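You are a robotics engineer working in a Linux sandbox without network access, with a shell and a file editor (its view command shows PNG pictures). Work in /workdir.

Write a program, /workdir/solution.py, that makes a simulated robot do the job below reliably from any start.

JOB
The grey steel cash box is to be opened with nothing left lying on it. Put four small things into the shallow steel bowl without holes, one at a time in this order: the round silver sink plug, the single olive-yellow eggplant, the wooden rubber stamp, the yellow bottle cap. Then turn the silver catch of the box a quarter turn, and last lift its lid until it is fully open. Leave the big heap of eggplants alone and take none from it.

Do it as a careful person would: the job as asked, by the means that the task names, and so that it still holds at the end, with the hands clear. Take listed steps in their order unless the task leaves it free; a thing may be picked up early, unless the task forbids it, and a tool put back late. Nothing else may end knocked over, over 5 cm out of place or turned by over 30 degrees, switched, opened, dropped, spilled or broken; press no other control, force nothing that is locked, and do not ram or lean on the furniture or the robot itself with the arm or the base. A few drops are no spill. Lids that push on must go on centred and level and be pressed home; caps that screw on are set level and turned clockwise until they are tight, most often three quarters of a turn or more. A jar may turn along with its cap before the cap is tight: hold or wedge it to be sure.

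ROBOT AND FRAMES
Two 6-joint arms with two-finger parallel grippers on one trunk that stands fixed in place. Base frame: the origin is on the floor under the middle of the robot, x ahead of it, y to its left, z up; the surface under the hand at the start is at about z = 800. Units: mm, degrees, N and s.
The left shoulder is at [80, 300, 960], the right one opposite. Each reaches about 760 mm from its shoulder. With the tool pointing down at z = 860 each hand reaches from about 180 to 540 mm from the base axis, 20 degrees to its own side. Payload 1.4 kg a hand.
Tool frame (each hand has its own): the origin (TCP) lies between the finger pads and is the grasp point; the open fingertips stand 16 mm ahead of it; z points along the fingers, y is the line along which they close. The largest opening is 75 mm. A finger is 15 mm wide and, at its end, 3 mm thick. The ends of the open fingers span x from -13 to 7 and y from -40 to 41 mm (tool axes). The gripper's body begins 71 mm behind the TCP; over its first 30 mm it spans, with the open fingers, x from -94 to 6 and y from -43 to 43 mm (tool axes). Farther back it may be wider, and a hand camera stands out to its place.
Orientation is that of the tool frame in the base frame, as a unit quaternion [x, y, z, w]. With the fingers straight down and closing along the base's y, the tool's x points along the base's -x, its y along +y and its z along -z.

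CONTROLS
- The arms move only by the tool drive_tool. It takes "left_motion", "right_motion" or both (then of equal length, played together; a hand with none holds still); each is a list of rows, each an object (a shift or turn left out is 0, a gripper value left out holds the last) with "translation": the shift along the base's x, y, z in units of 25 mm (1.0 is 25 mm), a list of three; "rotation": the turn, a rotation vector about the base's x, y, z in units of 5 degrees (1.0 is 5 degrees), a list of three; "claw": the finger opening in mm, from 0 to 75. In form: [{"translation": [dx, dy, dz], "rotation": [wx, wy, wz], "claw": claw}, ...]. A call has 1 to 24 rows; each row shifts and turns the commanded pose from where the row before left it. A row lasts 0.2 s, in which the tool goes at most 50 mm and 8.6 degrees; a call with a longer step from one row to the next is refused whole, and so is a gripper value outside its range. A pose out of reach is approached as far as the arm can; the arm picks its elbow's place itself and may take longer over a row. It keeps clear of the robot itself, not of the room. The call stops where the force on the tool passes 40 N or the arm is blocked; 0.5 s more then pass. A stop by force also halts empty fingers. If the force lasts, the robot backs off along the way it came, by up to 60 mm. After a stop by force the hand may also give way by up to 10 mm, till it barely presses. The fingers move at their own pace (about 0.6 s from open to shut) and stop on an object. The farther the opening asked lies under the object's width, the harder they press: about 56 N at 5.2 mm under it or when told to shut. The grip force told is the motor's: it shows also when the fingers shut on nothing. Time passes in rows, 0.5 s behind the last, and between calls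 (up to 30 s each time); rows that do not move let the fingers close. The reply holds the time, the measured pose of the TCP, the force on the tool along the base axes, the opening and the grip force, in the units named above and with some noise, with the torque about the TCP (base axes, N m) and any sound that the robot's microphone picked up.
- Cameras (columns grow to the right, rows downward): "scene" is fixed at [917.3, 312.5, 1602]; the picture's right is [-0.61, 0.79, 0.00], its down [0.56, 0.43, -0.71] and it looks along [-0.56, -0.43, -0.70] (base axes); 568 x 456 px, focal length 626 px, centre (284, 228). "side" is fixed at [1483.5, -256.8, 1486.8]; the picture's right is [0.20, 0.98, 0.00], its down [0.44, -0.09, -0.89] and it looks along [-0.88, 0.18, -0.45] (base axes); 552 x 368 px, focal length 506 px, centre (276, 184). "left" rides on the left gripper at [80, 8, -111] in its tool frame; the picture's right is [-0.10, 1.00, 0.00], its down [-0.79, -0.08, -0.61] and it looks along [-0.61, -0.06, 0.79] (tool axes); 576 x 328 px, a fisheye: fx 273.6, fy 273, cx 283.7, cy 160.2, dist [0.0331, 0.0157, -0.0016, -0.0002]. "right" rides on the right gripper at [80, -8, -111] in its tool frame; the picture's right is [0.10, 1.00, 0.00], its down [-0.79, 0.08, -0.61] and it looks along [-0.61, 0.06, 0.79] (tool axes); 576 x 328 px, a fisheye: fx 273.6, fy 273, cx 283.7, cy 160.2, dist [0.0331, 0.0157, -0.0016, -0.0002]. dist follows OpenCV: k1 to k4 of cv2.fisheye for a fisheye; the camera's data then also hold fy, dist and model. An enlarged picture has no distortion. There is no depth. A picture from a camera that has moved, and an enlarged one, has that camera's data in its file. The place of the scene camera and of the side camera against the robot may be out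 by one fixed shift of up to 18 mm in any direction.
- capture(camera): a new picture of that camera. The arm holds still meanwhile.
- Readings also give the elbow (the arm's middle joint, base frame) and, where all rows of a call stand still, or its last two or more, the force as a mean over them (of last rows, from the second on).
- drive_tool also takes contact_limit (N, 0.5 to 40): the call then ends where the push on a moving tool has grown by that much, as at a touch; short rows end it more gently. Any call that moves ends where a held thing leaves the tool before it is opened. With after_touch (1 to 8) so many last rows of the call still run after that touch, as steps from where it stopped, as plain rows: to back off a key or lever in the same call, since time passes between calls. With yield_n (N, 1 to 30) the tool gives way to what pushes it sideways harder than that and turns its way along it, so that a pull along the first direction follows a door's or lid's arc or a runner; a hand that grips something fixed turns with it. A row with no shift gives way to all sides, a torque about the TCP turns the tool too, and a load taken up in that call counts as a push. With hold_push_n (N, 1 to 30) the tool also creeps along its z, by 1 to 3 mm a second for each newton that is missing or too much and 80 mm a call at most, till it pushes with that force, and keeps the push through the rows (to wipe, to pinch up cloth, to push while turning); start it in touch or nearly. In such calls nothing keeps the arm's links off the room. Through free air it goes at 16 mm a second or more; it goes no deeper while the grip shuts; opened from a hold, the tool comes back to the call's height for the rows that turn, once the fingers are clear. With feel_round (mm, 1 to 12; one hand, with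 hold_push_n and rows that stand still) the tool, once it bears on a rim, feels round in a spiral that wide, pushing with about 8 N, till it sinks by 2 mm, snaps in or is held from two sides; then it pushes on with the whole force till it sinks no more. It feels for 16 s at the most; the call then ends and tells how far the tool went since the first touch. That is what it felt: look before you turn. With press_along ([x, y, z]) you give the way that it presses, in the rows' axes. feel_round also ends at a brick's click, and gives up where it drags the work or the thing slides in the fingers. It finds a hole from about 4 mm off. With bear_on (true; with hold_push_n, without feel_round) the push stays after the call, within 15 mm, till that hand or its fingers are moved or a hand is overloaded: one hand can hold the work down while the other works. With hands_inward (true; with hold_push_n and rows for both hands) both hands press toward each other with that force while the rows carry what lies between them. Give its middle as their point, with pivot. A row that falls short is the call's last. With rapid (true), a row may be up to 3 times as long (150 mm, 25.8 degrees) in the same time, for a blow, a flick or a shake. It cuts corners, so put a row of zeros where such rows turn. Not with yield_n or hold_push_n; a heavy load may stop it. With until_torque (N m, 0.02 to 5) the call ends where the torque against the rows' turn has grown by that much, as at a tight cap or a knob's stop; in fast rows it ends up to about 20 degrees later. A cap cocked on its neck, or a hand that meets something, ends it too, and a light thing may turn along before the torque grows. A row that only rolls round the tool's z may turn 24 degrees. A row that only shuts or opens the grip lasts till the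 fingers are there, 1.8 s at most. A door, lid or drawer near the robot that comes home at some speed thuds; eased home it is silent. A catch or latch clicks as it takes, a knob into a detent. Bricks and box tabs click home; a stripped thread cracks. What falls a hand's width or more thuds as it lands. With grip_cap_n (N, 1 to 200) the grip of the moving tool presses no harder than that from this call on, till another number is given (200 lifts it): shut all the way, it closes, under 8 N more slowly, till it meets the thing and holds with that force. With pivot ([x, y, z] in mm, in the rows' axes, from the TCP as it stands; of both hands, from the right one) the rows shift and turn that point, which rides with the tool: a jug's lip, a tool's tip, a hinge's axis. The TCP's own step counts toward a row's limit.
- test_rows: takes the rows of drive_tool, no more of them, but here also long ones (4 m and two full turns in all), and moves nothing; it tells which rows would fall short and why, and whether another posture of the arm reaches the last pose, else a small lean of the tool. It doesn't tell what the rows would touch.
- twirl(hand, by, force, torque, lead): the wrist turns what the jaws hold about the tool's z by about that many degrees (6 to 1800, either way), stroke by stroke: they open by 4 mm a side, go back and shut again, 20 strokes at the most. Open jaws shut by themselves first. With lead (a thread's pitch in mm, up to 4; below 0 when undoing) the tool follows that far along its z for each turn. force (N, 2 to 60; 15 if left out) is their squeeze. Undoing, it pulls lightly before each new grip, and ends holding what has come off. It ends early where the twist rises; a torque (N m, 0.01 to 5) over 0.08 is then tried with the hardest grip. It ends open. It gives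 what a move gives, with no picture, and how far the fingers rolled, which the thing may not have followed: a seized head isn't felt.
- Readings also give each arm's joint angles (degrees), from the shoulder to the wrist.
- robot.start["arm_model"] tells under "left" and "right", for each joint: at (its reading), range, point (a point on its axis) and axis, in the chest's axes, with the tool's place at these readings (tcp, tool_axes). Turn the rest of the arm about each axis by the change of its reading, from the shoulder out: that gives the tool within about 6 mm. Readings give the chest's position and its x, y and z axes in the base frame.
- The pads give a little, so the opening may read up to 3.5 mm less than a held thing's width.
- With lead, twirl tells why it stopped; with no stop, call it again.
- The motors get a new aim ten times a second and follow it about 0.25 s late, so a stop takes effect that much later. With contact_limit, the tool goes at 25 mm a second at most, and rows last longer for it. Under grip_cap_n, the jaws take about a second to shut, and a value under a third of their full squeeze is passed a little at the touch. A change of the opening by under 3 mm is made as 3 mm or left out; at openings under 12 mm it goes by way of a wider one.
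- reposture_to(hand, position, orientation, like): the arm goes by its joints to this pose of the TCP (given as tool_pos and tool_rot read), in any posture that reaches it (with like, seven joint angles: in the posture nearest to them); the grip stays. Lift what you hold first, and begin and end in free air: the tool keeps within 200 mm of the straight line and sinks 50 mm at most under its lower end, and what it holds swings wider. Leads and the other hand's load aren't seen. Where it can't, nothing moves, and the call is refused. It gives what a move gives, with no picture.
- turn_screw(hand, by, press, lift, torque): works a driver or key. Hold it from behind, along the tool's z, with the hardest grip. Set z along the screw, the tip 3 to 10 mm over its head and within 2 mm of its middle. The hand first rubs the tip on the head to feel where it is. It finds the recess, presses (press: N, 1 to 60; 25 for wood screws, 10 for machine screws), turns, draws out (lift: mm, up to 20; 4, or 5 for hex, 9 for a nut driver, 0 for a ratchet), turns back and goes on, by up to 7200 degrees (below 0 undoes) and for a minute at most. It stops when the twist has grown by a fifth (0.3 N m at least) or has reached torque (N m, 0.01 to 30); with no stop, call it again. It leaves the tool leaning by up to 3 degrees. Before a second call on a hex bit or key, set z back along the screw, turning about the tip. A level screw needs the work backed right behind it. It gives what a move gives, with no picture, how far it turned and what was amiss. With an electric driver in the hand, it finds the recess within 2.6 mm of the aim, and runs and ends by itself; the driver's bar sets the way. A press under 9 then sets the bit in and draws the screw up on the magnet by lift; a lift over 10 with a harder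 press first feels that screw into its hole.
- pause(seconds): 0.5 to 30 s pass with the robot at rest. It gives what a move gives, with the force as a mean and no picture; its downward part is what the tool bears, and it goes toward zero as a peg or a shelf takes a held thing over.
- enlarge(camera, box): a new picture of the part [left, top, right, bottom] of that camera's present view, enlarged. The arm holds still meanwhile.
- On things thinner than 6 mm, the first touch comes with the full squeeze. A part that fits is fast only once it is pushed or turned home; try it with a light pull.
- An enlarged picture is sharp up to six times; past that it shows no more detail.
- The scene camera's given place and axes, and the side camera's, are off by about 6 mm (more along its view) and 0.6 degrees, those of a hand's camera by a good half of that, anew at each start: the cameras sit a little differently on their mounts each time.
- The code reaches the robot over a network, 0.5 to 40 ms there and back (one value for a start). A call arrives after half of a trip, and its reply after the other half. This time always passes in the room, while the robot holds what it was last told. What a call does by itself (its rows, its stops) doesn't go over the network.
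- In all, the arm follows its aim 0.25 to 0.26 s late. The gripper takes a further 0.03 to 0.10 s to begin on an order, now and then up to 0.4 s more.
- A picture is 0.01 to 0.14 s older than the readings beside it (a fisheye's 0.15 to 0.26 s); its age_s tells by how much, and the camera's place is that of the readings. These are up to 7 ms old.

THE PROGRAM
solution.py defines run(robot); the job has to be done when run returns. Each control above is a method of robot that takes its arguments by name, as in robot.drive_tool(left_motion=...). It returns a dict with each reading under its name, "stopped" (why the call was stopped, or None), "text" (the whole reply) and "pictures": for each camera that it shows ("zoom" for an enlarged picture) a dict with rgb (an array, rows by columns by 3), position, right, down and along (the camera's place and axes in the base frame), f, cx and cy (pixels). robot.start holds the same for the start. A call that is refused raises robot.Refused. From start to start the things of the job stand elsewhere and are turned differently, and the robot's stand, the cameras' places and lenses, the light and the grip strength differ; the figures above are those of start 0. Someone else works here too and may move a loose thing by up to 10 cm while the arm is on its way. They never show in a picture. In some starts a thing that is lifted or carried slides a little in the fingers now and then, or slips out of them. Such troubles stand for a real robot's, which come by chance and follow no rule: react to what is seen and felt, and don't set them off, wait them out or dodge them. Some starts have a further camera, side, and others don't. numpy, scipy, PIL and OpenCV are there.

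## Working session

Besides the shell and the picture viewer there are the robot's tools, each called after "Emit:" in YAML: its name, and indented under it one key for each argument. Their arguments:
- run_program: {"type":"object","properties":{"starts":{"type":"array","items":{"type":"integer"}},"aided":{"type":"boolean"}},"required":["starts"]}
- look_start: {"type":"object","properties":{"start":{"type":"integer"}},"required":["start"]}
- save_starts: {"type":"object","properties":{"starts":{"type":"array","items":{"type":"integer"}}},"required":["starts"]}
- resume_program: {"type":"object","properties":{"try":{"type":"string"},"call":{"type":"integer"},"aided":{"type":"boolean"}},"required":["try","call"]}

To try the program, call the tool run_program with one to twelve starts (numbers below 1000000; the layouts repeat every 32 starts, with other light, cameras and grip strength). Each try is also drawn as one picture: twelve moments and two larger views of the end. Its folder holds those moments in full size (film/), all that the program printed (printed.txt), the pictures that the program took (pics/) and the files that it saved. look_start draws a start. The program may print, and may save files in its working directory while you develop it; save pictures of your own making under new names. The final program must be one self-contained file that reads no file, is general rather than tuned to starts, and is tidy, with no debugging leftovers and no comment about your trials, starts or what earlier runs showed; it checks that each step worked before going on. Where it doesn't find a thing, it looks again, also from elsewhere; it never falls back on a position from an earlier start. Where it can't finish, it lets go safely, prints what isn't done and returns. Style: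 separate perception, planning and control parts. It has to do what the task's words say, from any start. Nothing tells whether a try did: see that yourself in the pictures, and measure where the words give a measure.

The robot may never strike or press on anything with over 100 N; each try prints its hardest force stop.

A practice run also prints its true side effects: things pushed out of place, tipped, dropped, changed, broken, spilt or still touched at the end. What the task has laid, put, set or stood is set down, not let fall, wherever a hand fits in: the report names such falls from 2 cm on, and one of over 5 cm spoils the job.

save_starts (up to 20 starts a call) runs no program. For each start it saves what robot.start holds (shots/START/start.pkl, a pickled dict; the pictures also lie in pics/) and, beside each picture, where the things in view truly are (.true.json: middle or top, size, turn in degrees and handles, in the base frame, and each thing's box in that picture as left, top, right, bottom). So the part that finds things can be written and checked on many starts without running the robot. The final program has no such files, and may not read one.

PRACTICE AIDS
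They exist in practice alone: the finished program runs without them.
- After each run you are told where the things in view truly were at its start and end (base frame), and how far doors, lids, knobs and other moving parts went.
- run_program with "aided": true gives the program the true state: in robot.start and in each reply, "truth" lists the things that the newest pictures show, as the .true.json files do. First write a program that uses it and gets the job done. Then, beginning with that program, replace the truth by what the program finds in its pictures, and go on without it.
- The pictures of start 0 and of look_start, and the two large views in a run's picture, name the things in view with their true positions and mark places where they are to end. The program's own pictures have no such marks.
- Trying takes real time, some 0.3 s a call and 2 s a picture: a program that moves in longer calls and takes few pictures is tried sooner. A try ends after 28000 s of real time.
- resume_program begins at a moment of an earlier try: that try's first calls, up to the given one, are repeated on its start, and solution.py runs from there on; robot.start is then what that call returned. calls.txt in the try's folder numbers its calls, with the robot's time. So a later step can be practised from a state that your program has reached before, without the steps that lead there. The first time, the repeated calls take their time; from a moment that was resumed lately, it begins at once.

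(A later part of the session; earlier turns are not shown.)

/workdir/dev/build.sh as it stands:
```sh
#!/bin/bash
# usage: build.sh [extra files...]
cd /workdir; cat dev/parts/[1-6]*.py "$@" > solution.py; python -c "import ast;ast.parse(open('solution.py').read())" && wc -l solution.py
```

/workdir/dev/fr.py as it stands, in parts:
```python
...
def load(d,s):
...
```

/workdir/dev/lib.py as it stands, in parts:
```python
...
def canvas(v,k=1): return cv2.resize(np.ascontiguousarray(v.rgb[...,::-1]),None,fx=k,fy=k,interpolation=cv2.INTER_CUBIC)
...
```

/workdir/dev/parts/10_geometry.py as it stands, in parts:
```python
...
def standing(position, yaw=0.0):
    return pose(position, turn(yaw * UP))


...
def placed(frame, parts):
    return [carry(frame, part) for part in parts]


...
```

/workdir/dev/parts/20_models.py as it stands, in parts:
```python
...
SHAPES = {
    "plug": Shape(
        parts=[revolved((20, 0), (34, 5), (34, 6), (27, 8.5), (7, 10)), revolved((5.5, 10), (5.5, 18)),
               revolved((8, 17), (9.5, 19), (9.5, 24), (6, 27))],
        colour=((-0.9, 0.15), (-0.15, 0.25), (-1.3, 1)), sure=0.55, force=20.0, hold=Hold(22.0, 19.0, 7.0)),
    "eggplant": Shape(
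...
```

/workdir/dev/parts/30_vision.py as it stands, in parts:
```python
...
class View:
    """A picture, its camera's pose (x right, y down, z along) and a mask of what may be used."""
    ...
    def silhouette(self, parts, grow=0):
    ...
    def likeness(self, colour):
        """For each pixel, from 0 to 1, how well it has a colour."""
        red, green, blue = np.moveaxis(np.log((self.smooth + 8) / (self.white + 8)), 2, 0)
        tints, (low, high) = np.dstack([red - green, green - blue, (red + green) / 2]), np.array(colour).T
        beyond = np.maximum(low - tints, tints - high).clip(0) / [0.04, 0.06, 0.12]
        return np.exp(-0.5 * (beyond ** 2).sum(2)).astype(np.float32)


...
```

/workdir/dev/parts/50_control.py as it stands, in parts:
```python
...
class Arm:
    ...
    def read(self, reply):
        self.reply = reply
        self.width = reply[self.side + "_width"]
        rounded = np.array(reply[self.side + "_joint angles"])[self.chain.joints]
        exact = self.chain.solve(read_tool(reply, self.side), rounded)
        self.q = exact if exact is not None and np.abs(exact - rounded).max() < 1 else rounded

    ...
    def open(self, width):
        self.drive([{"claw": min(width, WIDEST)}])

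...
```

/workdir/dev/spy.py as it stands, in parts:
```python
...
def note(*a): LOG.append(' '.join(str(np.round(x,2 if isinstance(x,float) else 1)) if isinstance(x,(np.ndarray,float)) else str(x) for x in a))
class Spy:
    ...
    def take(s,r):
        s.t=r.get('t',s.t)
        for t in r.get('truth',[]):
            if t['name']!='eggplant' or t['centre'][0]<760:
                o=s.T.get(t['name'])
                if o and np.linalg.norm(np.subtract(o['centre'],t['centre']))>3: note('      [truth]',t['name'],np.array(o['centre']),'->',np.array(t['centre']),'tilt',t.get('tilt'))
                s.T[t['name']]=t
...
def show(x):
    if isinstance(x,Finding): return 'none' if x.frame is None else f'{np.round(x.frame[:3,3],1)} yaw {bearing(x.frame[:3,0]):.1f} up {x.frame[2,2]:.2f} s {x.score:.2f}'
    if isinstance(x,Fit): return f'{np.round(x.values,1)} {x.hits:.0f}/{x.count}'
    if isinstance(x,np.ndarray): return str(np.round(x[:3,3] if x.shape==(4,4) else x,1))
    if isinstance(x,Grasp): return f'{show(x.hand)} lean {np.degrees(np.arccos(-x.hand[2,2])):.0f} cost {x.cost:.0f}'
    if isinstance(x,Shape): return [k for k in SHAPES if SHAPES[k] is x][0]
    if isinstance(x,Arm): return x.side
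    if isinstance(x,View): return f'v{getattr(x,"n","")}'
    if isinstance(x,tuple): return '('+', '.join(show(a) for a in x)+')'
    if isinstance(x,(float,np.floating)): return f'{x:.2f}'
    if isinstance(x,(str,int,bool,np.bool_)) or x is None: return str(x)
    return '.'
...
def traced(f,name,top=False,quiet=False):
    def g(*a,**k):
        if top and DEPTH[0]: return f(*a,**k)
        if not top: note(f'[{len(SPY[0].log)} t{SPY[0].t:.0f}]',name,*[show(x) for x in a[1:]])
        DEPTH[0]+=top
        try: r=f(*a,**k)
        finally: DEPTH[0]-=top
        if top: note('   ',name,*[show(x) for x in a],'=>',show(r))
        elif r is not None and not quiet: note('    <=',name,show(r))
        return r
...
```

```bash
cd /workdir; ls runs/013_start1; cut -c1-200 runs/013_start1/log.txt
```

```text
calls.pkl
calls.txt
film
film.png
log.txt
pics
printed.txt
solution.py
views.pkl
[0 t0] begin
    find_box v0 [480. -50. 800.] 340.00 => [489.   24.1 819.5] yaw -120.2 up 1.00 s 0.88
    find_box v1 [489.   24.1 819.5] 30 => [488.7  24.5 819.1] yaw -120.2 up 1.00 s 0.82
    find_bowl v2 [480. -50. 800.] 340.00 => [ 572.3 -264.1  800.3] yaw -0.0 up 1.00 s 0.93
    find_bowl v3 [ 572.3 -264.1  800.3] 30 => [ 572.7 -261.3  801.1] yaw -0.0 up 1.00 s 0.86
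[8 t11] survey
    fit_box v4 [488.7  24.5 800. ] => [488.7  24.6 800. ] yaw -120.2 up 1.00 s 0.82
    fit_bowl v5 [ 572.7 -261.3  800. ] => [ 572.8 -261.   801.3] yaw -0.0 up 1.00 s 0.87
[10 t11] seek stamp
    find_thing v6 stamp . [488.7  24.5 800. ] 130 => [554.8  47.8 867. ] yaw 60.0 up 1.00 s 0.75
[11 t11] seek cap
    find_thing v7 cap . [488.7  24.5 800. ] 130 => [441.   41.2 867. ] yaw 0.0 up 1.00 s 0.85
[12 t11] seek eggplant
    find_thing v8 eggplant . [488.7  24.5 800. ] 130 => [486.6  95.2 867. ] yaw 0.0 up 1.00 s 0.73
[13 t11] seek plug
    find_thing v9 plug . [488.7  24.5 800. ] 130 => [459.7 -26.9 867. ] yaw -0.0 up 1.00 s 0.83
[14 t11] put_in_bowl plug
[14 t11] calibrate right
    sight_box v10 [396.7 -30.2 947.3] [  87.3   -9.4 -114.3] [488.7  24.6 800. ] [[569.   -1.2  27.8   9.2 -49.3  -9.1]
 [ -1.2 566.7  24.9  44.6  -9.1  10.7]
 [ 27.8  24.9 104.7  10.4 -11.9  -0.1]
 [  9.2  44.6  10.4  13.2  -0.8  -0.6]
 [-49.3  -9.1 -11.9  -0.8  13.7  -0.7]
 [ -9.1  10.7  -0.1  -0.6  -0.7  18.1]] => [ -5.5 -15.8  -1.1   1.6   3.8  -3. ] 96/134
    sight_box v11 [422.6 -65.  953.6] [  87.3   -9.4 -114.3] [488.7  24.6 800. ] [[ 2.3 -0.3  0.3  0.1  0.2  0.2]
 [-0.3  2.5 -0.3 -0.2 -0.1 -0.1]
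 [ 0.3 -0.3  1.8  0.   0.2  0.1]
 [ 0.1 -0.2  0.   0.2  0.   0. ]
 [ 0.2 -0.1  0.2  0.   0.3  0.1]
 [ 0.2 -0.1  0.1  0.   0.1  0.2]] => [-1.1  2.2 -0.2  0.1  0.1  0.2] 113/142
[20 t28] pick plug
[20 t28] grasp plug
    <= grasp [457.  -28.7 895.4] lean 15 cost 15
    sight_box v12 [450.5 -31.8 943.5] [  87.3   -9.4 -114.3] [488.7  24.6 800. ] [[ 1.6 -0.3  0.2  0.   0.1  0.1]
 [-0.3  2.3  0.  -0.  -0.1 -0.1]
 [ 0.2  0.   1.4  0.   0.   0. ]
 [ 0.  -0.   0.   0.2  0.   0. ]
 [ 0.1 -0.1  0.   0.   0.2  0. ]
 [ 0.1 -0.1  0.   0.   0.   0.2]] => [ 0.7 -0.8 -0.6  0.2 -0.1 -0.2] 121/159
[23 t32] check_place v12 plug
    fit_thing v12 plug [459.7 -26.9 867. ] (4, 4, 1.50) => [459.7 -27.5 866.1] yaw -0.0 up 1.00 s 0.76
    <= check_place [-0.2 -0.8 -0.6]
    open right 45.0 [451.  -32.5 942.9] F [-3.3 -3.2 -1.2]
    settle right [456.8 -29.6 894.8] err [-1.  -0.1 -1.5] F [ 0.7 -1.3  1.5]
    grip right 19.4 20.3 [456.4 -29.4 893.1]
    <= pick [456.4 -29.4 893.1]
[30 t44] place [456.4 -29.4 893.1]
      [truth] plug [461. -21. 881.] -> [459. -22. 902.] tilt 1
      [truth] plug [459. -22. 902.] -> [ 563. -223.  865.] tilt 1
    fit_bowl v13 [ 572.8 -261.   800. ] (6, 6, 4, 1, 1, 0) => [ 572.5 -264.3  797. ] yaw 0.0 up 1.00 s 0.83
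    fit_thing v13 plug [ 561.8 -232.9  848.8] (1, 1, 6) => [ 562.1 -232.4  848.4] yaw -30.5 up 1.00 s 0.72
[34 t52] set_down [ 556.9 -234.2  830.9]
      [truth] plug [ 563. -223.  865.] -> [ 562. -224.  831.] tilt 0
    settle right [ 556.9 -234.2  842.9] err [-0.   0.6 -1.3] F [1.4 0.7 1. ]
      [truth] plug [ 562. -224.  831.] -> [ 561. -225.  821.] tilt 0
    open right 39.4 [ 555.  -234.2  831.9] F [-4.8 -0.4 -0.1]
[38 t60] survey
    fit_box v14 [488.7  24.6 800. ] => [488.7  24.6 800. ] yaw -120.2 up 1.00 s 0.88
    fit_bowl v15 [ 572.8 -261.   800. ] => [ 572.8 -260.9  801.3] yaw -0.0 up 1.00 s 0.86
    fit_thing v14 stamp [554.8  47.8 867. ] => [554.6  47.9 867. ] yaw 60.8 up 1.00 s 0.75
    fit_thing v15 stamp [554.8  47.8 867. ] => [560.8  43.4 867. ] yaw 59.2 up 1.00 s 0.00
    fit_thing v14 cap [441.   41.2 867. ] => [441.   41.3 867. ] yaw -0.0 up 1.00 s 0.85
    fit_thing v15 cap [441.   41.2 867. ] => [441.   41.2 867. ] yaw 0.0 up 1.00 s 0.00
    fit_thing v14 eggplant [486.6  95.2 867. ] => [486.4  95.6 867. ] yaw 0.0 up 1.00 s 0.71
    fit_thing v15 eggplant [486.6  95.2 867. ] => [486.6  95.2 867. ] yaw 0.0 up 1.00 s 0.00
    fit_thing v14 plug [ 560.5 -234.3  804.2] => [ 557.4 -237.2  804.2] yaw -30.2 up 1.00 s 0.65
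    fit_thing v15 plug [ 560.5 -234.3  804.2] => [ 557.7 -233.1  804.2] yaw -30.2 up 1.00 s 0.55
[41 t64] put_in_bowl eggplant
[41 t64] calibrate right
    open right 75.0 [ 269.9 -516.5  976.7] F [ 2.9 -2.5  0.3]
[42 t66] pick eggplant
[42 t66] grasp eggplant
    <= grasp [483.8  93.2 885.9] lean 35 cost 35
    sight_box v16 [470.2  84.5 934.1] [  87.3   -9.4 -114.3] [488.7  24.6 800. ] [[ 5.7 -1.3 -0.1 -0.5 -0.4 -0.1]
 [-1.3  1.8  0.2  0.2  0.1  0. ]
 [-0.1  0.2  1.5  0.1 -0.   0. ]
 [-0.5  0.2  0.1  0.2  0.1  0. ]
 [-0.4  0.1 -0.   0.1  0.2  0. ]
 [-0.1  0.   0.   0.   0.   0.1]] => [-0.4 -0.9 -2.1 -0.3  0.3  0.3] 46/69
[46 t75] check_place v16 eggplant
    fit_thing v16 eggplant [486.4  95.6 867. ] (4, 4, 1.50) => [484.4  91.9 868.6] yaw 0.0 up 1.00 s 0.64
    <= check_place [ 0.6 -1.1 -0.6]
    open right 57.2 [470.4  84.7 932.2] F [-1.8 -2.9 -1.4]
      [truth] clear bag [910. 150. 860.] -> [908. 189. 854.] tilt None
      [truth] welded bag block [921. 133. 818.] -> [925. 135. 842.] tilt 0
      [truth] clear bag [908. 189. 854.] -> [910. 150. 860.] tilt None
      [truth] clear bag [910. 150. 860.] -> [908. 189. 854.] tilt None
      [truth] welded bag block [925. 135. 842.] -> [921. 133. 818.] tilt 0
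      [truth] welded bag block [921. 133. 818.] -> [925. 135. 842.] tilt 0
      [truth] clear bag [908. 189. 854.] -> [910. 150. 860.] tilt None
      [truth] clear bag [910. 150. 860.] -> [908. 189. 854.] tilt None
      [truth] welded bag block [925. 135. 842.] -> [921. 133. 818.] tilt 0
      [truth] welded bag block [921. 133. 818.] -> [925. 135. 842.] tilt 0
      [truth] clear bag [908. 189. 854.] -> [910. 150. 860.] tilt None
      [truth] clear bag [910. 150. 860.] -> [908. 189. 854.] tilt None
      [truth] welded bag block [925. 135. 842.] -> [921. 133. 818.] tilt 0
      [truth] welded bag block [921. 133. 818.] -> [925. 135. 842.] tilt 0
      [truth] clear bag [908. 189. 854.] -> [910. 150. 860.] tilt None
      [truth] clear bag [910. 150. 860.] -> [908. 189. 854.] tilt None
      [truth] welded bag block [925. 135. 842.] -> [921. 133. 818.] tilt 0
      [truth] welded bag block [921. 133. 818.] -> [925. 135. 842.] tilt 0
    settle right [484.4  92.1 885.3] err [ 1.4 -0.1  1.4] F [-0.2  1.   1.4]
      [truth] clear bag [908. 189. 854.] -> [910. 150. 860.] tilt None
      [truth] clear bag [910. 150. 860.] -> [908. 189. 854.] tilt None
      [truth] welded bag block [925. 135. 842.] -> [921. 133. 818.] tilt 0
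      [truth] welded bag block [921. 133. 818.] -> [925. 135. 842.] tilt 0
    grip right 30.5 3.7 [483.9  91.6 886.3]
    <= pick [483.9  91.6 886.3]
[53 t89] place [483.9  91.6 886.3]
      [truth] eggplant [485.  97. 894.] -> [479.  91. 911.] tilt 10
      [truth] clear bag [908. 189. 854.] -> [910. 150. 860.] tilt None
      [truth] clear bag [910. 150. 860.] -> [908. 189. 854.] tilt None
      [truth] eggplant [479.  91. 911.] -> [ 614. -242.  876.] tilt 11
    fit_bowl v17 [ 572.8 -260.9  800. ] (6, 6, 4, 1, 1, 0) => [ 570.6 -265.8  797.5] yaw -0.0 up 1.00 s 0.83
    fit_thing v17 eggplant [ 616.3 -250.4  845.1] (1, 1, 6) => [ 616.4 -250.4  844.1] yaw -39.4 up 1.00 s 0.36
[58 t99] set_down [ 608.4 -254.1  823.1]
      [truth] eggplant [ 614. -242.  876.] -> [ 611. -244.  852.] tilt 12
      [truth] eggplant [ 611. -244.  852.] -> [ 609. -245.  844.] tilt 12
      [truth] eggplant [ 609. -245.  844.] -> [ 612. -245.  846.] tilt 12
    settle right [ 608.4 -254.1  835.1] err [ 1.2  0.5 -0.4] F [-6.1  0.1 -0.5]
      [truth] eggplant [ 612. -245.  846.] -> [ 612. -245.  836.] tilt 12
      [truth] eggplant [ 612. -245.  836.] -> [ 633. -260.  825.] tilt 61
    open right 50.5 [ 608.9 -253.9  823.5] F [-1.1 -0.1  1.8]
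[64 t110] survey
    fit_box v18 [488.7  24.6 800. ] => [488.7  24.5 800. ] yaw -120.2 up 1.00 s 0.88
    fit_bowl v19 [ 572.8 -260.9  800. ] => [ 572.7 -261.   801.2] yaw -0.0 up 1.00 s 0.86
    fit_thing v18 stamp [554.6  47.9 867. ] => [554.7  47.9 867. ] yaw 60.8 up 1.00 s 0.77
    fit_thing v19 stamp [554.6  47.9 867. ] => [560.7  43.2 867. ] yaw 58.8 up 1.00 s 0.00
    fit_thing v18 cap [441.   41.3 867. ] => [440.9  41.3 867. ] yaw -0.0 up 1.00 s 0.90
    fit_thing v19 cap [441.   41.3 867. ] => [441.   41.3 867. ] yaw -0.0 up 1.00 s 0.00
    fit_thing v18 plug [ 557.4 -237.2  804.2] => [ 557.4 -237.2  804.2] yaw -30.2 up 1.00 s 0.66
    fit_thing v19 plug [ 557.4 -237.2  804.2] => [ 557.8 -232.7  804.2] yaw -30.2 up 1.00 s 0.56
    fit_thing v18 eggplant [ 612.6 -253.8  803.2] => [ 612.6 -253.8  803.2] yaw -38.9 up 1.00 s 0.00
    fit_thing v19 eggplant [ 612.6 -253.8  803.2] => [ 618.4 -258.7  803.2] yaw -38.9 up 1.00 s 0.20
[68 t116] seek eggplant
    find_thing v20 eggplant . [ 572.7 -261.   800. ] 130 => [ 623.8 -259.6  803.7] yaw -0.0 up 1.00 s 0.75
[69 t116] put_in_bowl stamp
[69 t116] calibrate right
    open right 74.5 [ 270.6 -514.7  974.1] F [ 1.6 -0.6  0.3]
[70 t119] pick stamp
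[70 t119] grasp stamp
    <= grasp [553.3  46.9 928.6] lean 45 cost 45
      [truth] clear bag [908. 189. 854.] -> [910. 150. 860.] tilt None
      [truth] clear bag [910. 150. 860.] -> [908. 189. 854.] tilt None
      [truth] welded bag block [925. 135. 842.] -> [921. 133. 818.] tilt 0
      [truth] clear bag [908. 189. 854.] -> [951. 101. 858.] tilt None
      [truth] clear bag [951. 101. 858.] -> [910. 150. 860.] tilt None
      [truth] clear bag [910. 150. 860.] -> [908. 189. 854.] tilt None
      [truth] welded bag block [921. 133. 818.] -> [925. 135. 842.] tilt 0
      [truth] welded bag block [925. 135. 842.] -> [921. 133. 818.] tilt 0
      [truth] clear bag [908. 189. 854.] -> [951. 101. 858.] tilt None
      [truth] clear bag [951. 101. 858.] -> [910. 150. 860.] tilt None
      [truth] clear bag [910. 150. 860.] -> [908. 189. 854.] tilt None
      [truth] welded bag block [921. 133. 818.] -> [925. 135. 842.] tilt 0
      [truth] welded bag block [925. 135. 842.] -> [921. 133. 818.] tilt 0
      [truth] clear bag [908. 189. 854.] -> [951. 101. 858.] tilt None
      [truth] clear bag [951. 101. 858.] -> [910. 150. 860.] tilt None
      [truth] clear bag [910. 150. 860.] -> [908. 189. 854.] tilt None
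      [truth] welded bag block [921. 133. 818.] -> [925. 135. 842.] tilt 0
      [truth] welded bag block [925. 135. 842.] -> [921. 133. 818.] tilt 0
      [truth] clear bag [908. 189. 854.] -> [951. 101. 858.] tilt None
    sight_box v21 [537.   35.3 979.6] [  87.3   -9.4 -114.3] [488.7  24.5 800. ] [[ 1.4  0.2  0.  -0.   0.   0. ]
 [ 0.2  1.8 -0.2  0.1  0.1  0. ]
 [ 0.  -0.2  1.3  0.  -0.   0. ]
 [-0.   0.1  0.   0.1  0.   0. ]
 [ 0.   0.1 -0.   0.   0.1  0. ]
 [ 0.   0.   0.   0.   0.   0.1]] => [ 0.2  0.5 -0.3  0.1 -0.  -0. ] 29/44
[74 t128] check_place v21 stamp
    fit_thing v21 stamp [554.7  47.9 867. ] (4, 4, 1.50) => [555.1  47.7 866.8] yaw 58.9 up 1.00 s 0.53
    <= check_place [ 0.2 -0.4 -0.1]
      [truth] clear bag [951. 101. 858.] -> [910. 150. 860.] tilt None
      [truth] clear bag [910. 150. 860.] -> [908. 189. 854.] tilt None
      [truth] welded bag block [921. 133. 818.] -> [925. 135. 842.] tilt 0
      [truth] welded bag block [925. 135. 842.] -> [921. 133. 818.] tilt 0
      [truth] clear bag [908. 189. 854.] -> [951. 101. 858.] tilt None
    open right 58.5 [538.9  36.9 979.7] F [-2.6 -2.2 -0.4]
      [truth] clear bag [951. 101. 858.] -> [910. 150. 860.] tilt None
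      [truth] clear bag [910. 150. 860.] -> [908. 189. 854.] tilt None
      [truth] welded bag block [921. 133. 818.] -> [925. 135. 842.] tilt 0
      [truth] welded bag block [925. 135. 842.] -> [921. 133. 818.] tilt 0
      [truth] clear bag [908. 189. 854.] -> [951. 101. 858.] tilt None
      [truth] clear bag [951. 101. 858.] -> [970. 153. 857.] tilt None
      [truth] clear bag [970. 153. 857.] -> [978. 163. 872.] tilt None
      [truth] clear bag [978. 163. 872.] -> [910. 150. 860.] tilt None
      [truth] clear bag [910. 150. 860.] -> [908. 189. 854.] tilt None
      [truth] welded bag block [921. 133. 818.] -> [925. 135. 842.] tilt 0
      [truth] welded bag block [925. 135. 842.] -> [921. 133. 818.] tilt 0
      [truth] clear bag [908. 189. 854.] -> [951. 101. 858.] tilt None
      [truth] clear bag [951. 101. 858.] -> [970. 153. 857.] tilt None
      [truth] clear bag [970. 153. 857.] -> [978. 163. 872.] tilt None
      [truth] clear bag [978. 163. 872.] -> [910. 150. 860.] tilt None
      [truth] clear bag [910. 150. 860.] -> [908. 189. 854.] tilt None
      [truth] welded bag block [921. 133. 818.] -> [925. 135. 842.] tilt 0
      [truth] welded bag block [925. 135. 842.] -> [921. 133. 818.] tilt 0
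      [truth] clear bag [908. 189. 854.] -> [951. 101. 858.] tilt None
      [truth] clear bag [951. 101. 858.] -> [970. 153. 857.] tilt None
      [truth] clear bag [970. 153. 857.] -> [978. 163. 872.] tilt None
    settle right [553.5  46.5 928.5] err [ 0.2 -1.1 -0. ] F [-2.3 -1.4 -0.7]
      [truth] clear bag [978. 163. 872.] -> [910. 150. 860.] tilt None
      [truth] clear bag [910. 150. 860.] -> [908. 189. 854.] tilt None
      [truth] welded bag block [921. 133. 818.] -> [925. 135. 842.] tilt 0
      [truth] welded bag block [925. 135. 842.] -> [921. 133. 818.] tilt 0
      [truth] clear bag [908. 189. 854.] -> [951. 101. 858.] tilt None
      [truth] clear bag [951. 101. 858.] -> [970. 153. 857.] tilt None
      [truth] clear bag [970. 153. 857.] -> [978. 163. 872.] tilt None
    grip right 30.2 15.0 [553.6  45.4 928. ]
    <= pick [553.6  45.4 928. ]
[79 t139] place [553.6  45.4 928. ]
      [truth] rubber stamp [554.  53. 906.] -> [552.  52. 930.] tilt 1
      [truth] clear bag [978. 163. 872.] -> [910. 150. 860.] tilt None
      [truth] clear bag [910. 150. 860.] -> [908. 189. 854.] tilt None
      [truth] welded bag block [921. 133. 818.] -> [925. 135. 842.] tilt 0
      [truth] welded bag block [925. 135. 842.] -> [921. 133. 818.] tilt 0
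      [truth] clear bag [908. 189. 854.] -> [951. 101. 858.] tilt None
      [truth] clear bag [951. 101. 858.] -> [970. 153. 857.] tilt None
      [truth] clear bag [970. 153. 857.] -> [978. 163. 872.] tilt None
      [truth] rubber stamp [552.  52. 930.] -> [ 585. -283.  887.] tilt 0
    fit_bowl v22 [ 572.7 -261.   800. ] (6, 6, 4, 1, 1, 0) => [ 570.2 -265.5  797. ] yaw -0.0 up 1.00 s 0.88
    fit_thing v22 stamp [ 583.4 -292.2  844.5] (1, 1, 6) => [ 582.  -292.9  844.4] yaw 29.1 up 1.00 s 0.52
[83 t147] set_down [ 580.  -296.7  862.9]
      [truth] rubber stamp [ 584. -283.  886.] -> [ 583. -285.  856.] tilt 0
    settle right [ 580.  -296.7  874.9] err [-0.   0.7 -1.2] F [-1.1 -0.5  1.2]
      [truth] rubber stamp [ 583. -286.  855.] -> [ 583. -286.  848.] tilt 1
      [truth] rubber stamp [ 583. -286.  848.] -> [ 584. -285.  843.] tilt 0
    open right 50.0 [ 580.  -295.9  866.3] F [-0.5  0.3  1.9]
[88 t157] survey
    fit_box v23 [488.7  24.5 800. ] => [488.7  24.5 800. ] yaw -120.2 up 1.00 s 0.90
    fit_bowl v24 [ 572.7 -261.   800. ] => [ 572.7 -261.1  801.1] yaw -0.0 up 1.00 s 0.87
    fit_thing v23 cap [440.9  41.3 867. ] => [440.9  41.3 867. ] yaw -0.0 up 1.00 s 0.90
    fit_thing v24 cap [440.9  41.3 867. ] => [440.9  41.3 867. ] yaw -0.0 up 1.00 s 0.00
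    fit_thing v23 plug [ 557.4 -237.2  804.2] => [ 557.4 -237.5  804.2] yaw -30.2 up 1.00 s 0.63
    fit_thing v24 plug [ 557.4 -237.2  804.2] => [ 557.8 -232.6  804.2] yaw -30.2 up 1.00 s 0.52
    fit_thing v23 eggplant [ 623.8 -259.6  803.7] => [ 623.8 -259.6  803.7] yaw -0.0 up 1.00 s 0.00
    fit_thing v24 eggplant [ 623.8 -259.6  803.7] => [ 624.  -257.4  803.7] yaw -0.0 up 1.00 s 0.58
    fit_thing v23 stamp [ 582.2 -295.5  801.8] => [ 582.2 -295.5  801.8] yaw 30.1 up 1.00 s 0.00
    fit_thing v24 stamp [ 582.2 -295.5  801.8] => [ 579.3 -297.3  801.8] yaw 30.2 up 1.00 s 0.52
[91 t161] seek plug
    find_thing v25 plug . [ 572.7 -261.1  800. ] 130 => [ 557.4 -234.   803.7] yaw 0.0 up 1.00 s 0.59
[92 t161] put_in_bowl cap
[92 t161] calibrate right
    open right 75.0 [ 270.3 -515.6  977.5] F [ 1.8 -1.  -1.2]
[93 t163] pick cap
[93 t163] grasp cap
    <= grasp [437.1  37.8 885.7] lean 20 cost 20
    sight_box v26 [431.5  33.7 935.4] [  87.3   -9.4 -114.3] [488.7  24.5 800. ] [[ 0.9 -0.   0.1 -0.   0.   0. ]
 [-0.   0.9 -0.1 -0.  -0.  -0. ]
 [ 0.1 -0.1  0.9 -0.   0.   0. ]
 [-0.  -0.  -0.   0.1  0.   0. ]
 [ 0.  -0.   0.   0.   0.1  0. ]
 [ 0.  -0.   0.   0.   0.   0.1]] => [ 0.6 -0.7 -0.3  0.1 -0.2  0.1] 72/110
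[97 t172] check_place v26 cap
    fit_thing v26 cap [440.9  41.3 867. ] (4, 4, 1.50) => [441.1  40.6 866.6] yaw -0.0 up 1.00 s 0.28
[97 t172] free_hands
    open right 75.0 [432.1  33.1 935.3] F [-3.  -4.5 -0.3]
[99 t175] put_in_bowl cap
[99 t175] survey
    fit_box v27 [488.7  24.5 800. ] => [488.7  24.5 800. ] yaw -120.2 up 1.00 s 0.90
    fit_bowl v28 [ 572.7 -261.1  800. ] => [ 572.8 -261.   801.3] yaw -0.0 up 1.00 s 0.87
    fit_thing v27 cap [440.9  41.3 867. ] => [441.   41.3 867. ] yaw -0.0 up 1.00 s 0.90
    fit_thing v28 cap [440.9  41.3 867. ] => [440.9  41.3 867. ] yaw -0.0 up 1.00 s 0.00
    fit_thing v27 eggplant [ 624.  -257.4  803.7] => [ 624.  -257.4  803.7] yaw -0.0 up 1.00 s 0.00
    fit_thing v28 eggplant [ 624.  -257.4  803.7] => [ 623.7 -257.4  803.7] yaw -0.0 up 1.00 s 0.56
    fit_thing v27 stamp [ 579.3 -297.3  801.8] => [ 579.3 -297.3  801.8] yaw 30.2 up 1.00 s 0.00
    fit_thing v28 stamp [ 579.3 -297.3  801.8] => [ 580.  -295.8  801.8] yaw 27.7 up 1.00 s 0.53
    fit_thing v27 plug [ 557.4 -234.   803.7] => [ 557.2 -237.6  803.7] yaw 0.0 up 1.00 s 0.62
    fit_thing v28 plug [ 557.4 -234.   803.7] => [ 557.5 -233.7  803.7] yaw 0.0 up 1.00 s 0.51
[103 t182] seek plug
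    find_thing v29 plug . [ 572.8 -261.   800. ] 130 => [ 557.5 -234.4  803.7] yaw 0.0 up 1.00 s 0.59
[104 t182] calibrate right
[104 t182] pick cap
[104 t182] grasp cap
    <= grasp [437.1  37.8 885.7] lean 20 cost 20
    sight_box v30 [431.1  33.7 935.1] [  87.3   -9.4 -114.3] [488.7  24.5 800. ] [[ 0.8 -0.   0.  -0.   0.   0. ]
 [-0.   0.9 -0.  -0.  -0.  -0. ]
 [ 0.  -0.   0.8 -0.   0.   0. ]
 [-0.  -0.  -0.   0.1  0.   0. ]
 [ 0.  -0.   0.   0.   0.1  0. ]
 [ 0.  -0.   0.   0.   0.   0.1]] => [-0.2 -0.1  0.1 -0.1 -0.   0. ] 71/110
[108 t192] check_place v30 cap
    fit_thing v30 cap [441.   41.3 867. ] (4, 4, 1.50) => [440.8  40.7 866.8] yaw -0.0 up 1.00 s 0.27
    <= check_place [0. 0. 0.]
    open right 57.0 [431.5  34.8 931.4] F [4.4 2.7 1. ]
    settle right [437.1  37.8 885.7] err [0.8 0.3 1. ] F [1.4 1.4 2. ]
    grip right 31.1 4.8 [437.5  38.8 886.7]
    <= pick [437.5  38.8 886.7]
[112 t201] place [437.5  38.8 886.7]
      [truth] lid [440.  48. 874.] -> [440.  48. 900.] tilt 0
      [truth] lid [440.  48. 900.] -> [ 525. -274.  861.] tilt 1
    fit_bowl v31 [ 572.8 -261.   800. ] (6, 6, 4, 1, 1, 0) => [ 571.  -265.7  796.6] yaw -0.0 up 1.00 s 0.83
    fit_thing v31 cap [ 522.9 -284.9  851.5] (1, 1, 6) => [ 522.7 -284.3  851.4] yaw -37.6 up 1.00 s 0.46
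[116 t210] set_down [ 518.7 -289.5  826.8]
      [truth] lid [ 525. -274.  861.] -> [ 524. -280.  827.] tilt 0
    settle right [ 518.7 -289.5  838.8] err [-0.5  0.8 -0.8] F [-0.6 -0.1 -0.7]
      [truth] lid [ 525. -280.  828.] -> [ 524. -280.  818.] tilt 1
      [truth] lid [ 524. -280.  818.] -> [ 533. -277.  810.] tilt 0
    open right 51.0 [ 518.7 -289.6  828.4] F [1.4 0.  0.4]
[122 t221] survey
    fit_box v32 [488.7  24.5 800. ] => [488.7  24.5 800. ] yaw -120.2 up 1.00 s 0.90
    fit_bowl v33 [ 572.8 -261.   800. ] => [ 572.  -261.7  801.3] yaw -0.0 up 1.00 s 0.86
    fit_thing v32 eggplant [ 623.7 -257.4  803.7] => [ 623.7 -257.4  803.7] yaw -0.0 up 1.00 s 0.00
    fit_thing v33 eggplant [ 623.7 -257.4  803.7] => [ 623.2 -257.6  803.7] yaw -0.0 up 1.00 s 0.60
    fit_thing v32 stamp [ 580.  -295.8  801.8] => [ 580.  -295.8  801.8] yaw 27.7 up 1.00 s 0.00
    fit_thing v33 stamp [ 580.  -295.8  801.8] => [ 579.6 -295.9  801.8] yaw 28.7 up 1.00 s 0.55
    fit_thing v32 plug [ 557.5 -234.4  803.7] => [ 557.1 -238.5  803.7] yaw -0.0 up 1.00 s 0.70
    fit_thing v33 plug [ 557.5 -234.4  803.7] => [ 557.3 -235.5  803.7] yaw 0.0 up 1.00 s 0.50
    fit_thing v32 cap [ 523.  -289.7  807.1] => [ 531.1 -280.8  807.1] yaw -37.6 up 1.00 s 0.76
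    fit_thing v33 cap [ 523.  -289.7  807.1] => [ 531.1 -280.8  807.1] yaw -37.6 up 1.00 s 0.70
[125 t226] turn_catch
[125 t226] calibrate right
    open right 75.0 [ 270.1 -516.7  976.1] F [ 1.7 -1.6  0.3]
[126 t228] calibrate left
    sight_box v34 [404.9  84.9 952.1] [  79.5    6.6 -111.4] [488.7  24.5 800. ] [[565.6  -5.6  33.7  -8.4 -51.5   6.9]
 [ -5.6 557.2 -22.5  42.6   8.3  11.6]
 [ 33.7 -22.5  99.5  -8.8 -13.4   0. ]
 [ -8.4  42.6  -8.8  13.    0.7  -0.7]
 [-51.5   8.3 -13.4   0.7  13.9   0.8]
 [  6.9  11.6   0.   -0.7   0.8  18.1]] => [-2.8 -7.1  2.7 -0.9 -1.3  1.3] 95/134
    sight_box v35 [384.8  57.8 952.4] [  79.5    6.6 -111.4] [488.7  24.5 800. ] [[ 2.2  0.5 -0.1 -0.1  0.2 -0.1]
 [ 0.5  2.9 -0.  -0.3  0.3 -0.3]
 [-0.1 -0.   1.5  0.1 -0.   0. ]
 [-0.1 -0.3  0.1  0.3 -0.1  0.1]
 [ 0.2  0.3 -0.  -0.1  0.3 -0.1]
 [-0.1 -0.3  0.   0.1 -0.1  0.3]] => [ 0.6 -0.  -0.3 -0.2  0.1  0. ] 103/139
    sight_box v36 [450.4 102.  916.1] [  79.5    6.6 -111.4] [488.7  24.5 800. ] [[ 1.6 -0.4  0.  -0.1  0.1 -0.1]
 [-0.4  2.8 -0.  -0.  -0.1 -0.1]
 [ 0.  -0.   1.1 -0.   0.  -0. ]
 [-0.1 -0.  -0.   0.2 -0.   0. ]
 [ 0.1 -0.1  0.  -0.   0.2 -0. ]
 [-0.1 -0.1 -0.   0.  -0.   0.2]] => [-1.6 -1.9  0.2  0.3 -0.  -0. ] 93/135
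    open left 20.4 [448.9 100.3 916.1] F [-0.9 -0.1  0.8]
    settle left [451.1 101.6 896.6] err [-0.4  0.3  0.9] F [ 0.1 -1.4  1.7]
[138 t248] catch_stroke
    sight_box v37 [501.6 -76.  914.8] [  87.3   -9.4 -114.3] [488.7  24.5 800. ] [[ 1.2  0.2  0.2  0.   0.   0. ]
 [ 0.2  1.2  0.2 -0.   0.   0. ]
 [ 0.2  0.2  1.  -0.   0.   0. ]
 [ 0.  -0.  -0.   0.1  0.   0. ]
 [ 0.   0.   0.   0.   0.1  0. ]
 [ 0.   0.   0.   0.   0.   0.1]] => [-0.8  1.4  0.7  0.2 -0.  -0.2] 120/155
    find_catch_angle v37 [488.7  24.5 800. ] => (-0.78, 0.90)
    open right 24.0 [498.5 -82.7 919.2] F [9.2 7.7 2. ]
    settle right [499.5 -79.8 891.2] err [-0.3 -1.2 -0.5] F [5.9 4.5 0. ]
    grip right 4.6 31.4 [500.9 -81.1 891.2]
      [truth] cash box catch [507. -68. 873.] -> [500. -68. 873.] tilt None
      [truth] cash box catch [500. -68. 873.] -> [497. -70. 873.] tilt None
    open right 26.2 [497.6 -80.6 891.7] F [3.7 3.1 0. ]
    open right 75.0 [497.8 -80.9 932.8] F [ 0.7  0.5 -1.3]
    sight_box v38 [497.9 -80.9 932.9] [  87.3   -9.4 -114.3] [488.7  24.5 800. ] [[ 3.9 -0.1  0.8 -0.  -0.   0. ]
 [-0.1  5.4  0.6 -0.  -0.  -0. ]
 [ 0.8  0.6  1.1 -0.  -0.  -0. ]
 [-0.  -0.  -0.   0.1  0.   0. ]
 [-0.  -0.  -0.   0.   0.1  0. ]
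 [ 0.  -0.  -0.   0.   0.   0.1]] => [-0.7 -0.7 -1.1 -0.1  0.2  0.3] 69/152
    find_catch_angle v38 [488.7  24.5 800. ] => (81.49, 0.75)
    <= catch_stroke False
[155 t283] catch_stroke
    sight_box v39 [493.4 -75.9 919.6] [  87.3   -9.4 -114.3] [488.7  24.5 800. ] [[ 1.6 -0.1  0.1 -0.   0.   0. ]
 [-0.1  1.6  0.2 -0.   0.  -0. ]
 [ 0.1  0.2  0.9  0.   0.   0. ]
 [-0.  -0.   0.   0.1  0.   0. ]
 [ 0.   0.   0.   0.   0.1  0. ]
 [ 0.  -0.   0.   0.   0.   0.1]] => [ 1.1  2.1  1.4 -0.1 -0.2  0.2] 48/81
    find_catch_angle v39 [488.7  24.5 800. ] => (82.46, 0.65)
    open right 24.0 [494.8 -75.6 911.4] F [2.1 1.3 0.6]
    settle right [494.1 -76.1 890.6] err [1.  0.5 2. ] F [4.6 2.9 0.3]
    grip right 4.0 32.1 [493.7 -77.5 895.5]
    open right 26.2 [493.7 -76.8 894.5] F [3.1 1.6 2. ]
    open right 74.9 [494.8 -76.3 934.7] F [6.7 3.3 1.7]
    sight_box v40 [494.8 -76.3 934.7] [  87.3   -9.4 -114.3] [488.7  24.5 800. ] [[ 1.1 -0.1  0.   0.   0.   0. ]
 [-0.1  1.   0.1 -0.   0.  -0. ]
 [ 0.   0.1  0.8  0.   0.   0. ]
 [ 0.  -0.   0.   0.1  0.   0. ]
 [ 0.   0.   0.   0.   0.1  0. ]
 [ 0.  -0.   0.   0.   0.   0.1]] => [-1.  -0.   0.1 -0.2 -0.2 -0.1] 55/93
    find_catch_angle v40 [488.7  24.5 800. ] => (89.97, 0.70)
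    <= catch_stroke True
[175 t318] open_lid
    fit_box v41 [488.7  24.5 800. ] => [489.4  24.3 800. ] yaw -120.2 up 1.00 s 0.89
[179 t330] calibrate right
    open right 74.9 [ 268.1 -512.3  976.9] F [ 2.4 -2.   2.1]
    sight_box v42 [421.5 -83.  891.5] [  87.3   -9.4 -114.3] [489.4  24.3 800. ] [[ 8.5  2.2 -3.2  0.   0.1  0.1]
 [ 2.2  2.6 -0.6 -0.   0.1 -0. ]
 [-3.2 -0.6  3.5 -0.  -0.   0. ]
 [ 0.  -0.  -0.   0.1  0.   0. ]
 [ 0.1  0.1 -0.   0.   0.1  0. ]
 [ 0.1 -0.   0.   0.   0.   0.1]] => [ 1.  -0.2  2.3 -0.2  0.1 -0.1] 63/113
    settle right [445.1 -45.7 891.5] err [-0.7  0.7 -0.1] F [-2.1 -1.2  1.7]
      [truth] cash box lid [489.  27. 865.] -> [514.  71. 936.] tilt None
      [truth] cash box lid [514.  71. 936.] -> [537. 110. 940.] tilt None
      [truth] clear bag [978. 163. 872.] -> [910. 150. 860.] tilt None
      [truth] clear bag [910. 150. 860.] -> [908. 189. 854.] tilt None
      [truth] welded bag block [921. 133. 818.] -> [925. 135. 842.] tilt 0
      [truth] welded bag block [925. 135. 842.] -> [921. 133. 818.] tilt 0
[190 t356] sight_lid
    fit_open_box v43 . => [489.5  24.2 800. ] yaw -120.2 up 1.00 s 0.56
    find_lid_angle v43 [489.5  24.2 800. ] => (100.90, 0.91)
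```

View /workdir/runs/013_start1/film.png

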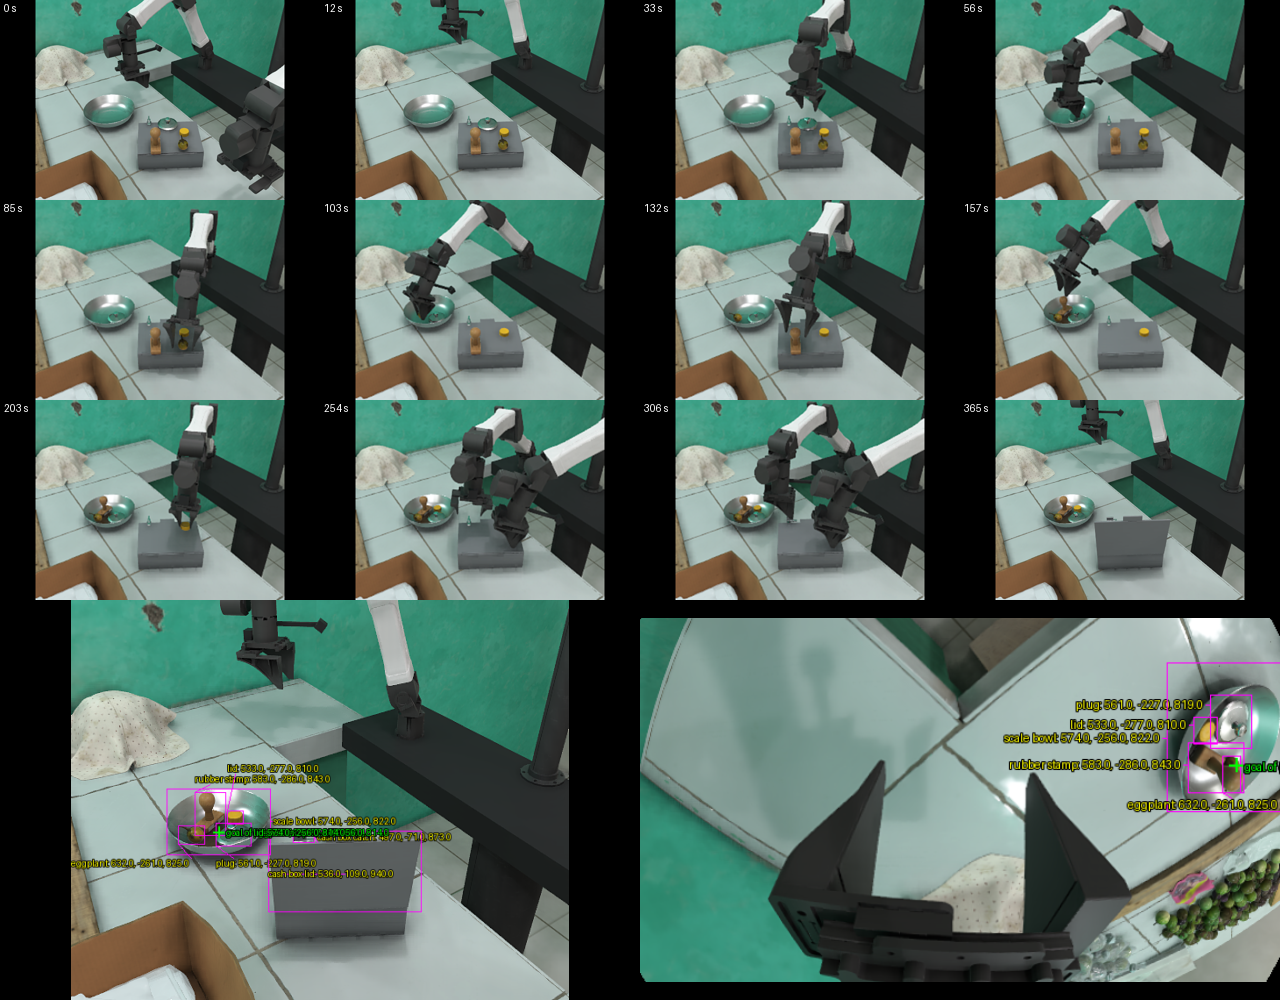

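```bash
cd /workdir; python - <<'EOF'
import re
s=open('dev/spy.py').read()
s=s.replace("if t['name']!='eggplant' or t['centre'][0]<760:","if t['name'] in ('plug','rubber stamp','lid','scale bowl','cash box','cash box catch','cash box lid') or t['name']=='eggplant' and t['centre'][0]<760:")
s=s.replace("if isinstance(x,np.ndarray): return","if isinstance(x,np.ndarray) and x.shape==(6,6): return 'sd'+str(np.round(np.sqrt(np.diag(x)),1))\n    if isinstance(x,np.ndarray): return")
s=s.replace("if top: note('   ',name,*[show(x) for x in a],'=>',show(r))","if top and not (name=='fit_thing' and r.score<0.005): note('   ',name,*[show(x) for x in (a if name!='sight_box' else (a[0],a[1],a[4]))],'=>',show(r))\n        elif top: pass")
open('dev/spy.py','w').write(s)
EOF
cat >> dev/lib.py <<'EOF'
def runviews(run):
    out=[]
    for e in pickle.load(open(f'/workdir/runs/{run}/views.pkl','rb')):
        c=e['camera'];rgb=cv2.imdecode(e['jpg'],1)[...,::-1].copy()
        d=dict(rgb=rgb,right=c[:3,0],down=c[:3,1],along=c[:3,2],position=c[:3,3],f=e['focal'][0],fy=e['focal'][1],cx=e['centre'][0],cy=e['centre'][1],dist=e['dist'])
        v=View(d);v.free=np.unpackbits(e['free'])[:rgb.shape[0]*rgb.shape[1]].reshape(rgb.shape[:2])>0;v.call=e['call'];v.args=e['args'];out.append(v)
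    return out
EOF
cat dev/mont.py; python - <<'EOF'
exec(open('/workdir/dev/lib.py').read())
V=runviews('013_start1');ims=[]
for n in (26,31):
    v=V[n];im=canvas(v,1);ims.append(im);ims.append(cv2.cvtColor((v.likeness(SHAPES['cap'].colour)*255*v.free).astype(np.uint8),cv2.COLOR_GRAY2BGR))
v=V[26];f=standing([441,40.6,867]);m=v.silhouette(placed(f,SHAPES['cap'].parts))&v.free
r,g,b=np.moveaxis(np.log((v.smooth+8)/(v.white+8)),2,0)
np.set_printoptions(precision=2)
print(v.white,[np.percentile(x[m],[10,50,90]) for x in (r-g,g-b,(r+g)/2)])
cv2.imwrite('/workdir/v/a.png',np.vstack([np.hstack(ims[:2]),np.hstack(ims[2:])]))
EOF
```

```text
import sys,cv2,numpy as np
def mont(files,out,cols=3,w=568,h=456,labels=None):
    ims=[]
    for i,f in enumerate(files):
        im=cv2.imread(f) if isinstance(f,str) else f
        if im is None: im=np.zeros((h,w,3),np.uint8)
        s=min(w/im.shape[1],h/im.shape[0])
        im=cv2.resize(im,None,fx=s,fy=s,interpolation=cv2.INTER_AREA if s<1 else cv2.INTER_CUBIC)
        c=np.zeros((h,w,3),np.uint8); c[:im.shape[0],:im.shape[1]]=im[:h,:w]
        lab=labels[i] if labels else (f[-28:] if isinstance(f,str) else str(i))
        cv2.putText(c,str(lab),(4,16),cv2.FONT_HERSHEY_SIMPLEX,0.5,(0,0,0),3);cv2.putText(c,str(lab),(4,16),cv2.FONT_HERSHEY_SIMPLEX,0.5,(0,255,255),1)
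        ims.append(c)
    while len(ims)%cols: ims.append(np.zeros((h,w,3),np.uint8))
    cv2.imwrite(out,np.vstack([np.hstack(ims[i:i+cols]) for i in range(0,len(ims),cols)]))
if __name__=='__main__':
    mont(sys.argv[5:],sys.argv[1],int(sys.argv[2]),int(sys.argv[3]),int(sys.argv[4]))
[158.5  147.89 135.42] [array([0.  , 0.12, 0.14]), array([0.25, 0.45, 1.03]), array([-1.03, -0.13,  0.07])]
```

View /workdir/v/a.png

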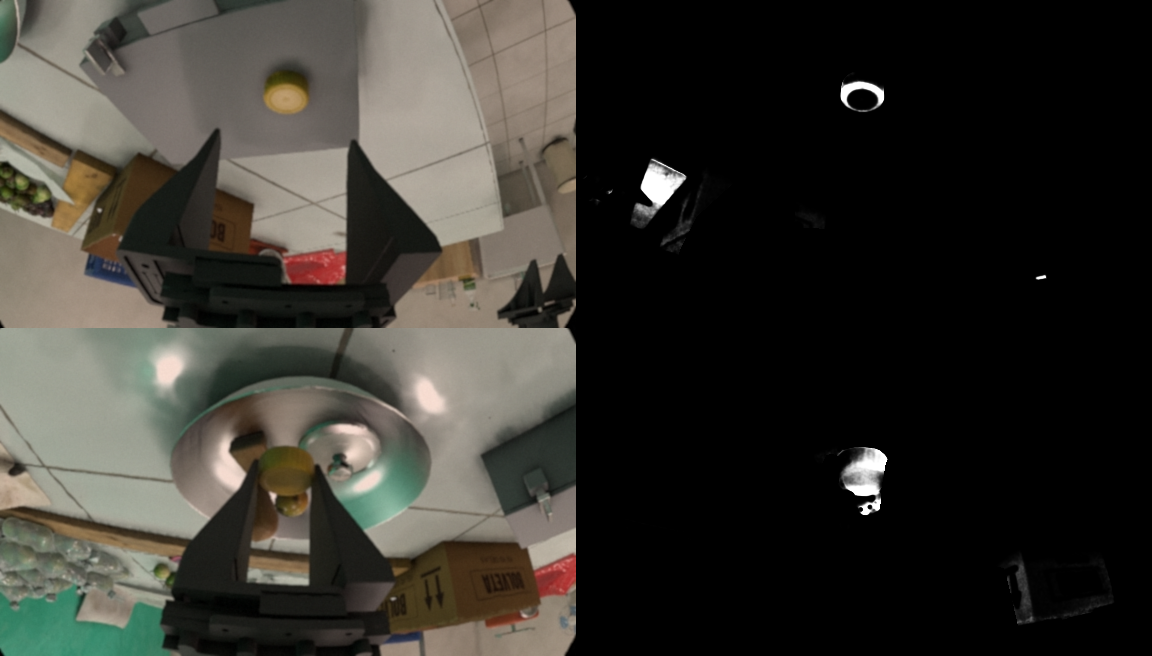

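```bash
cd /workdir; dev/build.sh dev/spy.py
```

```text
1747 solution.py
```

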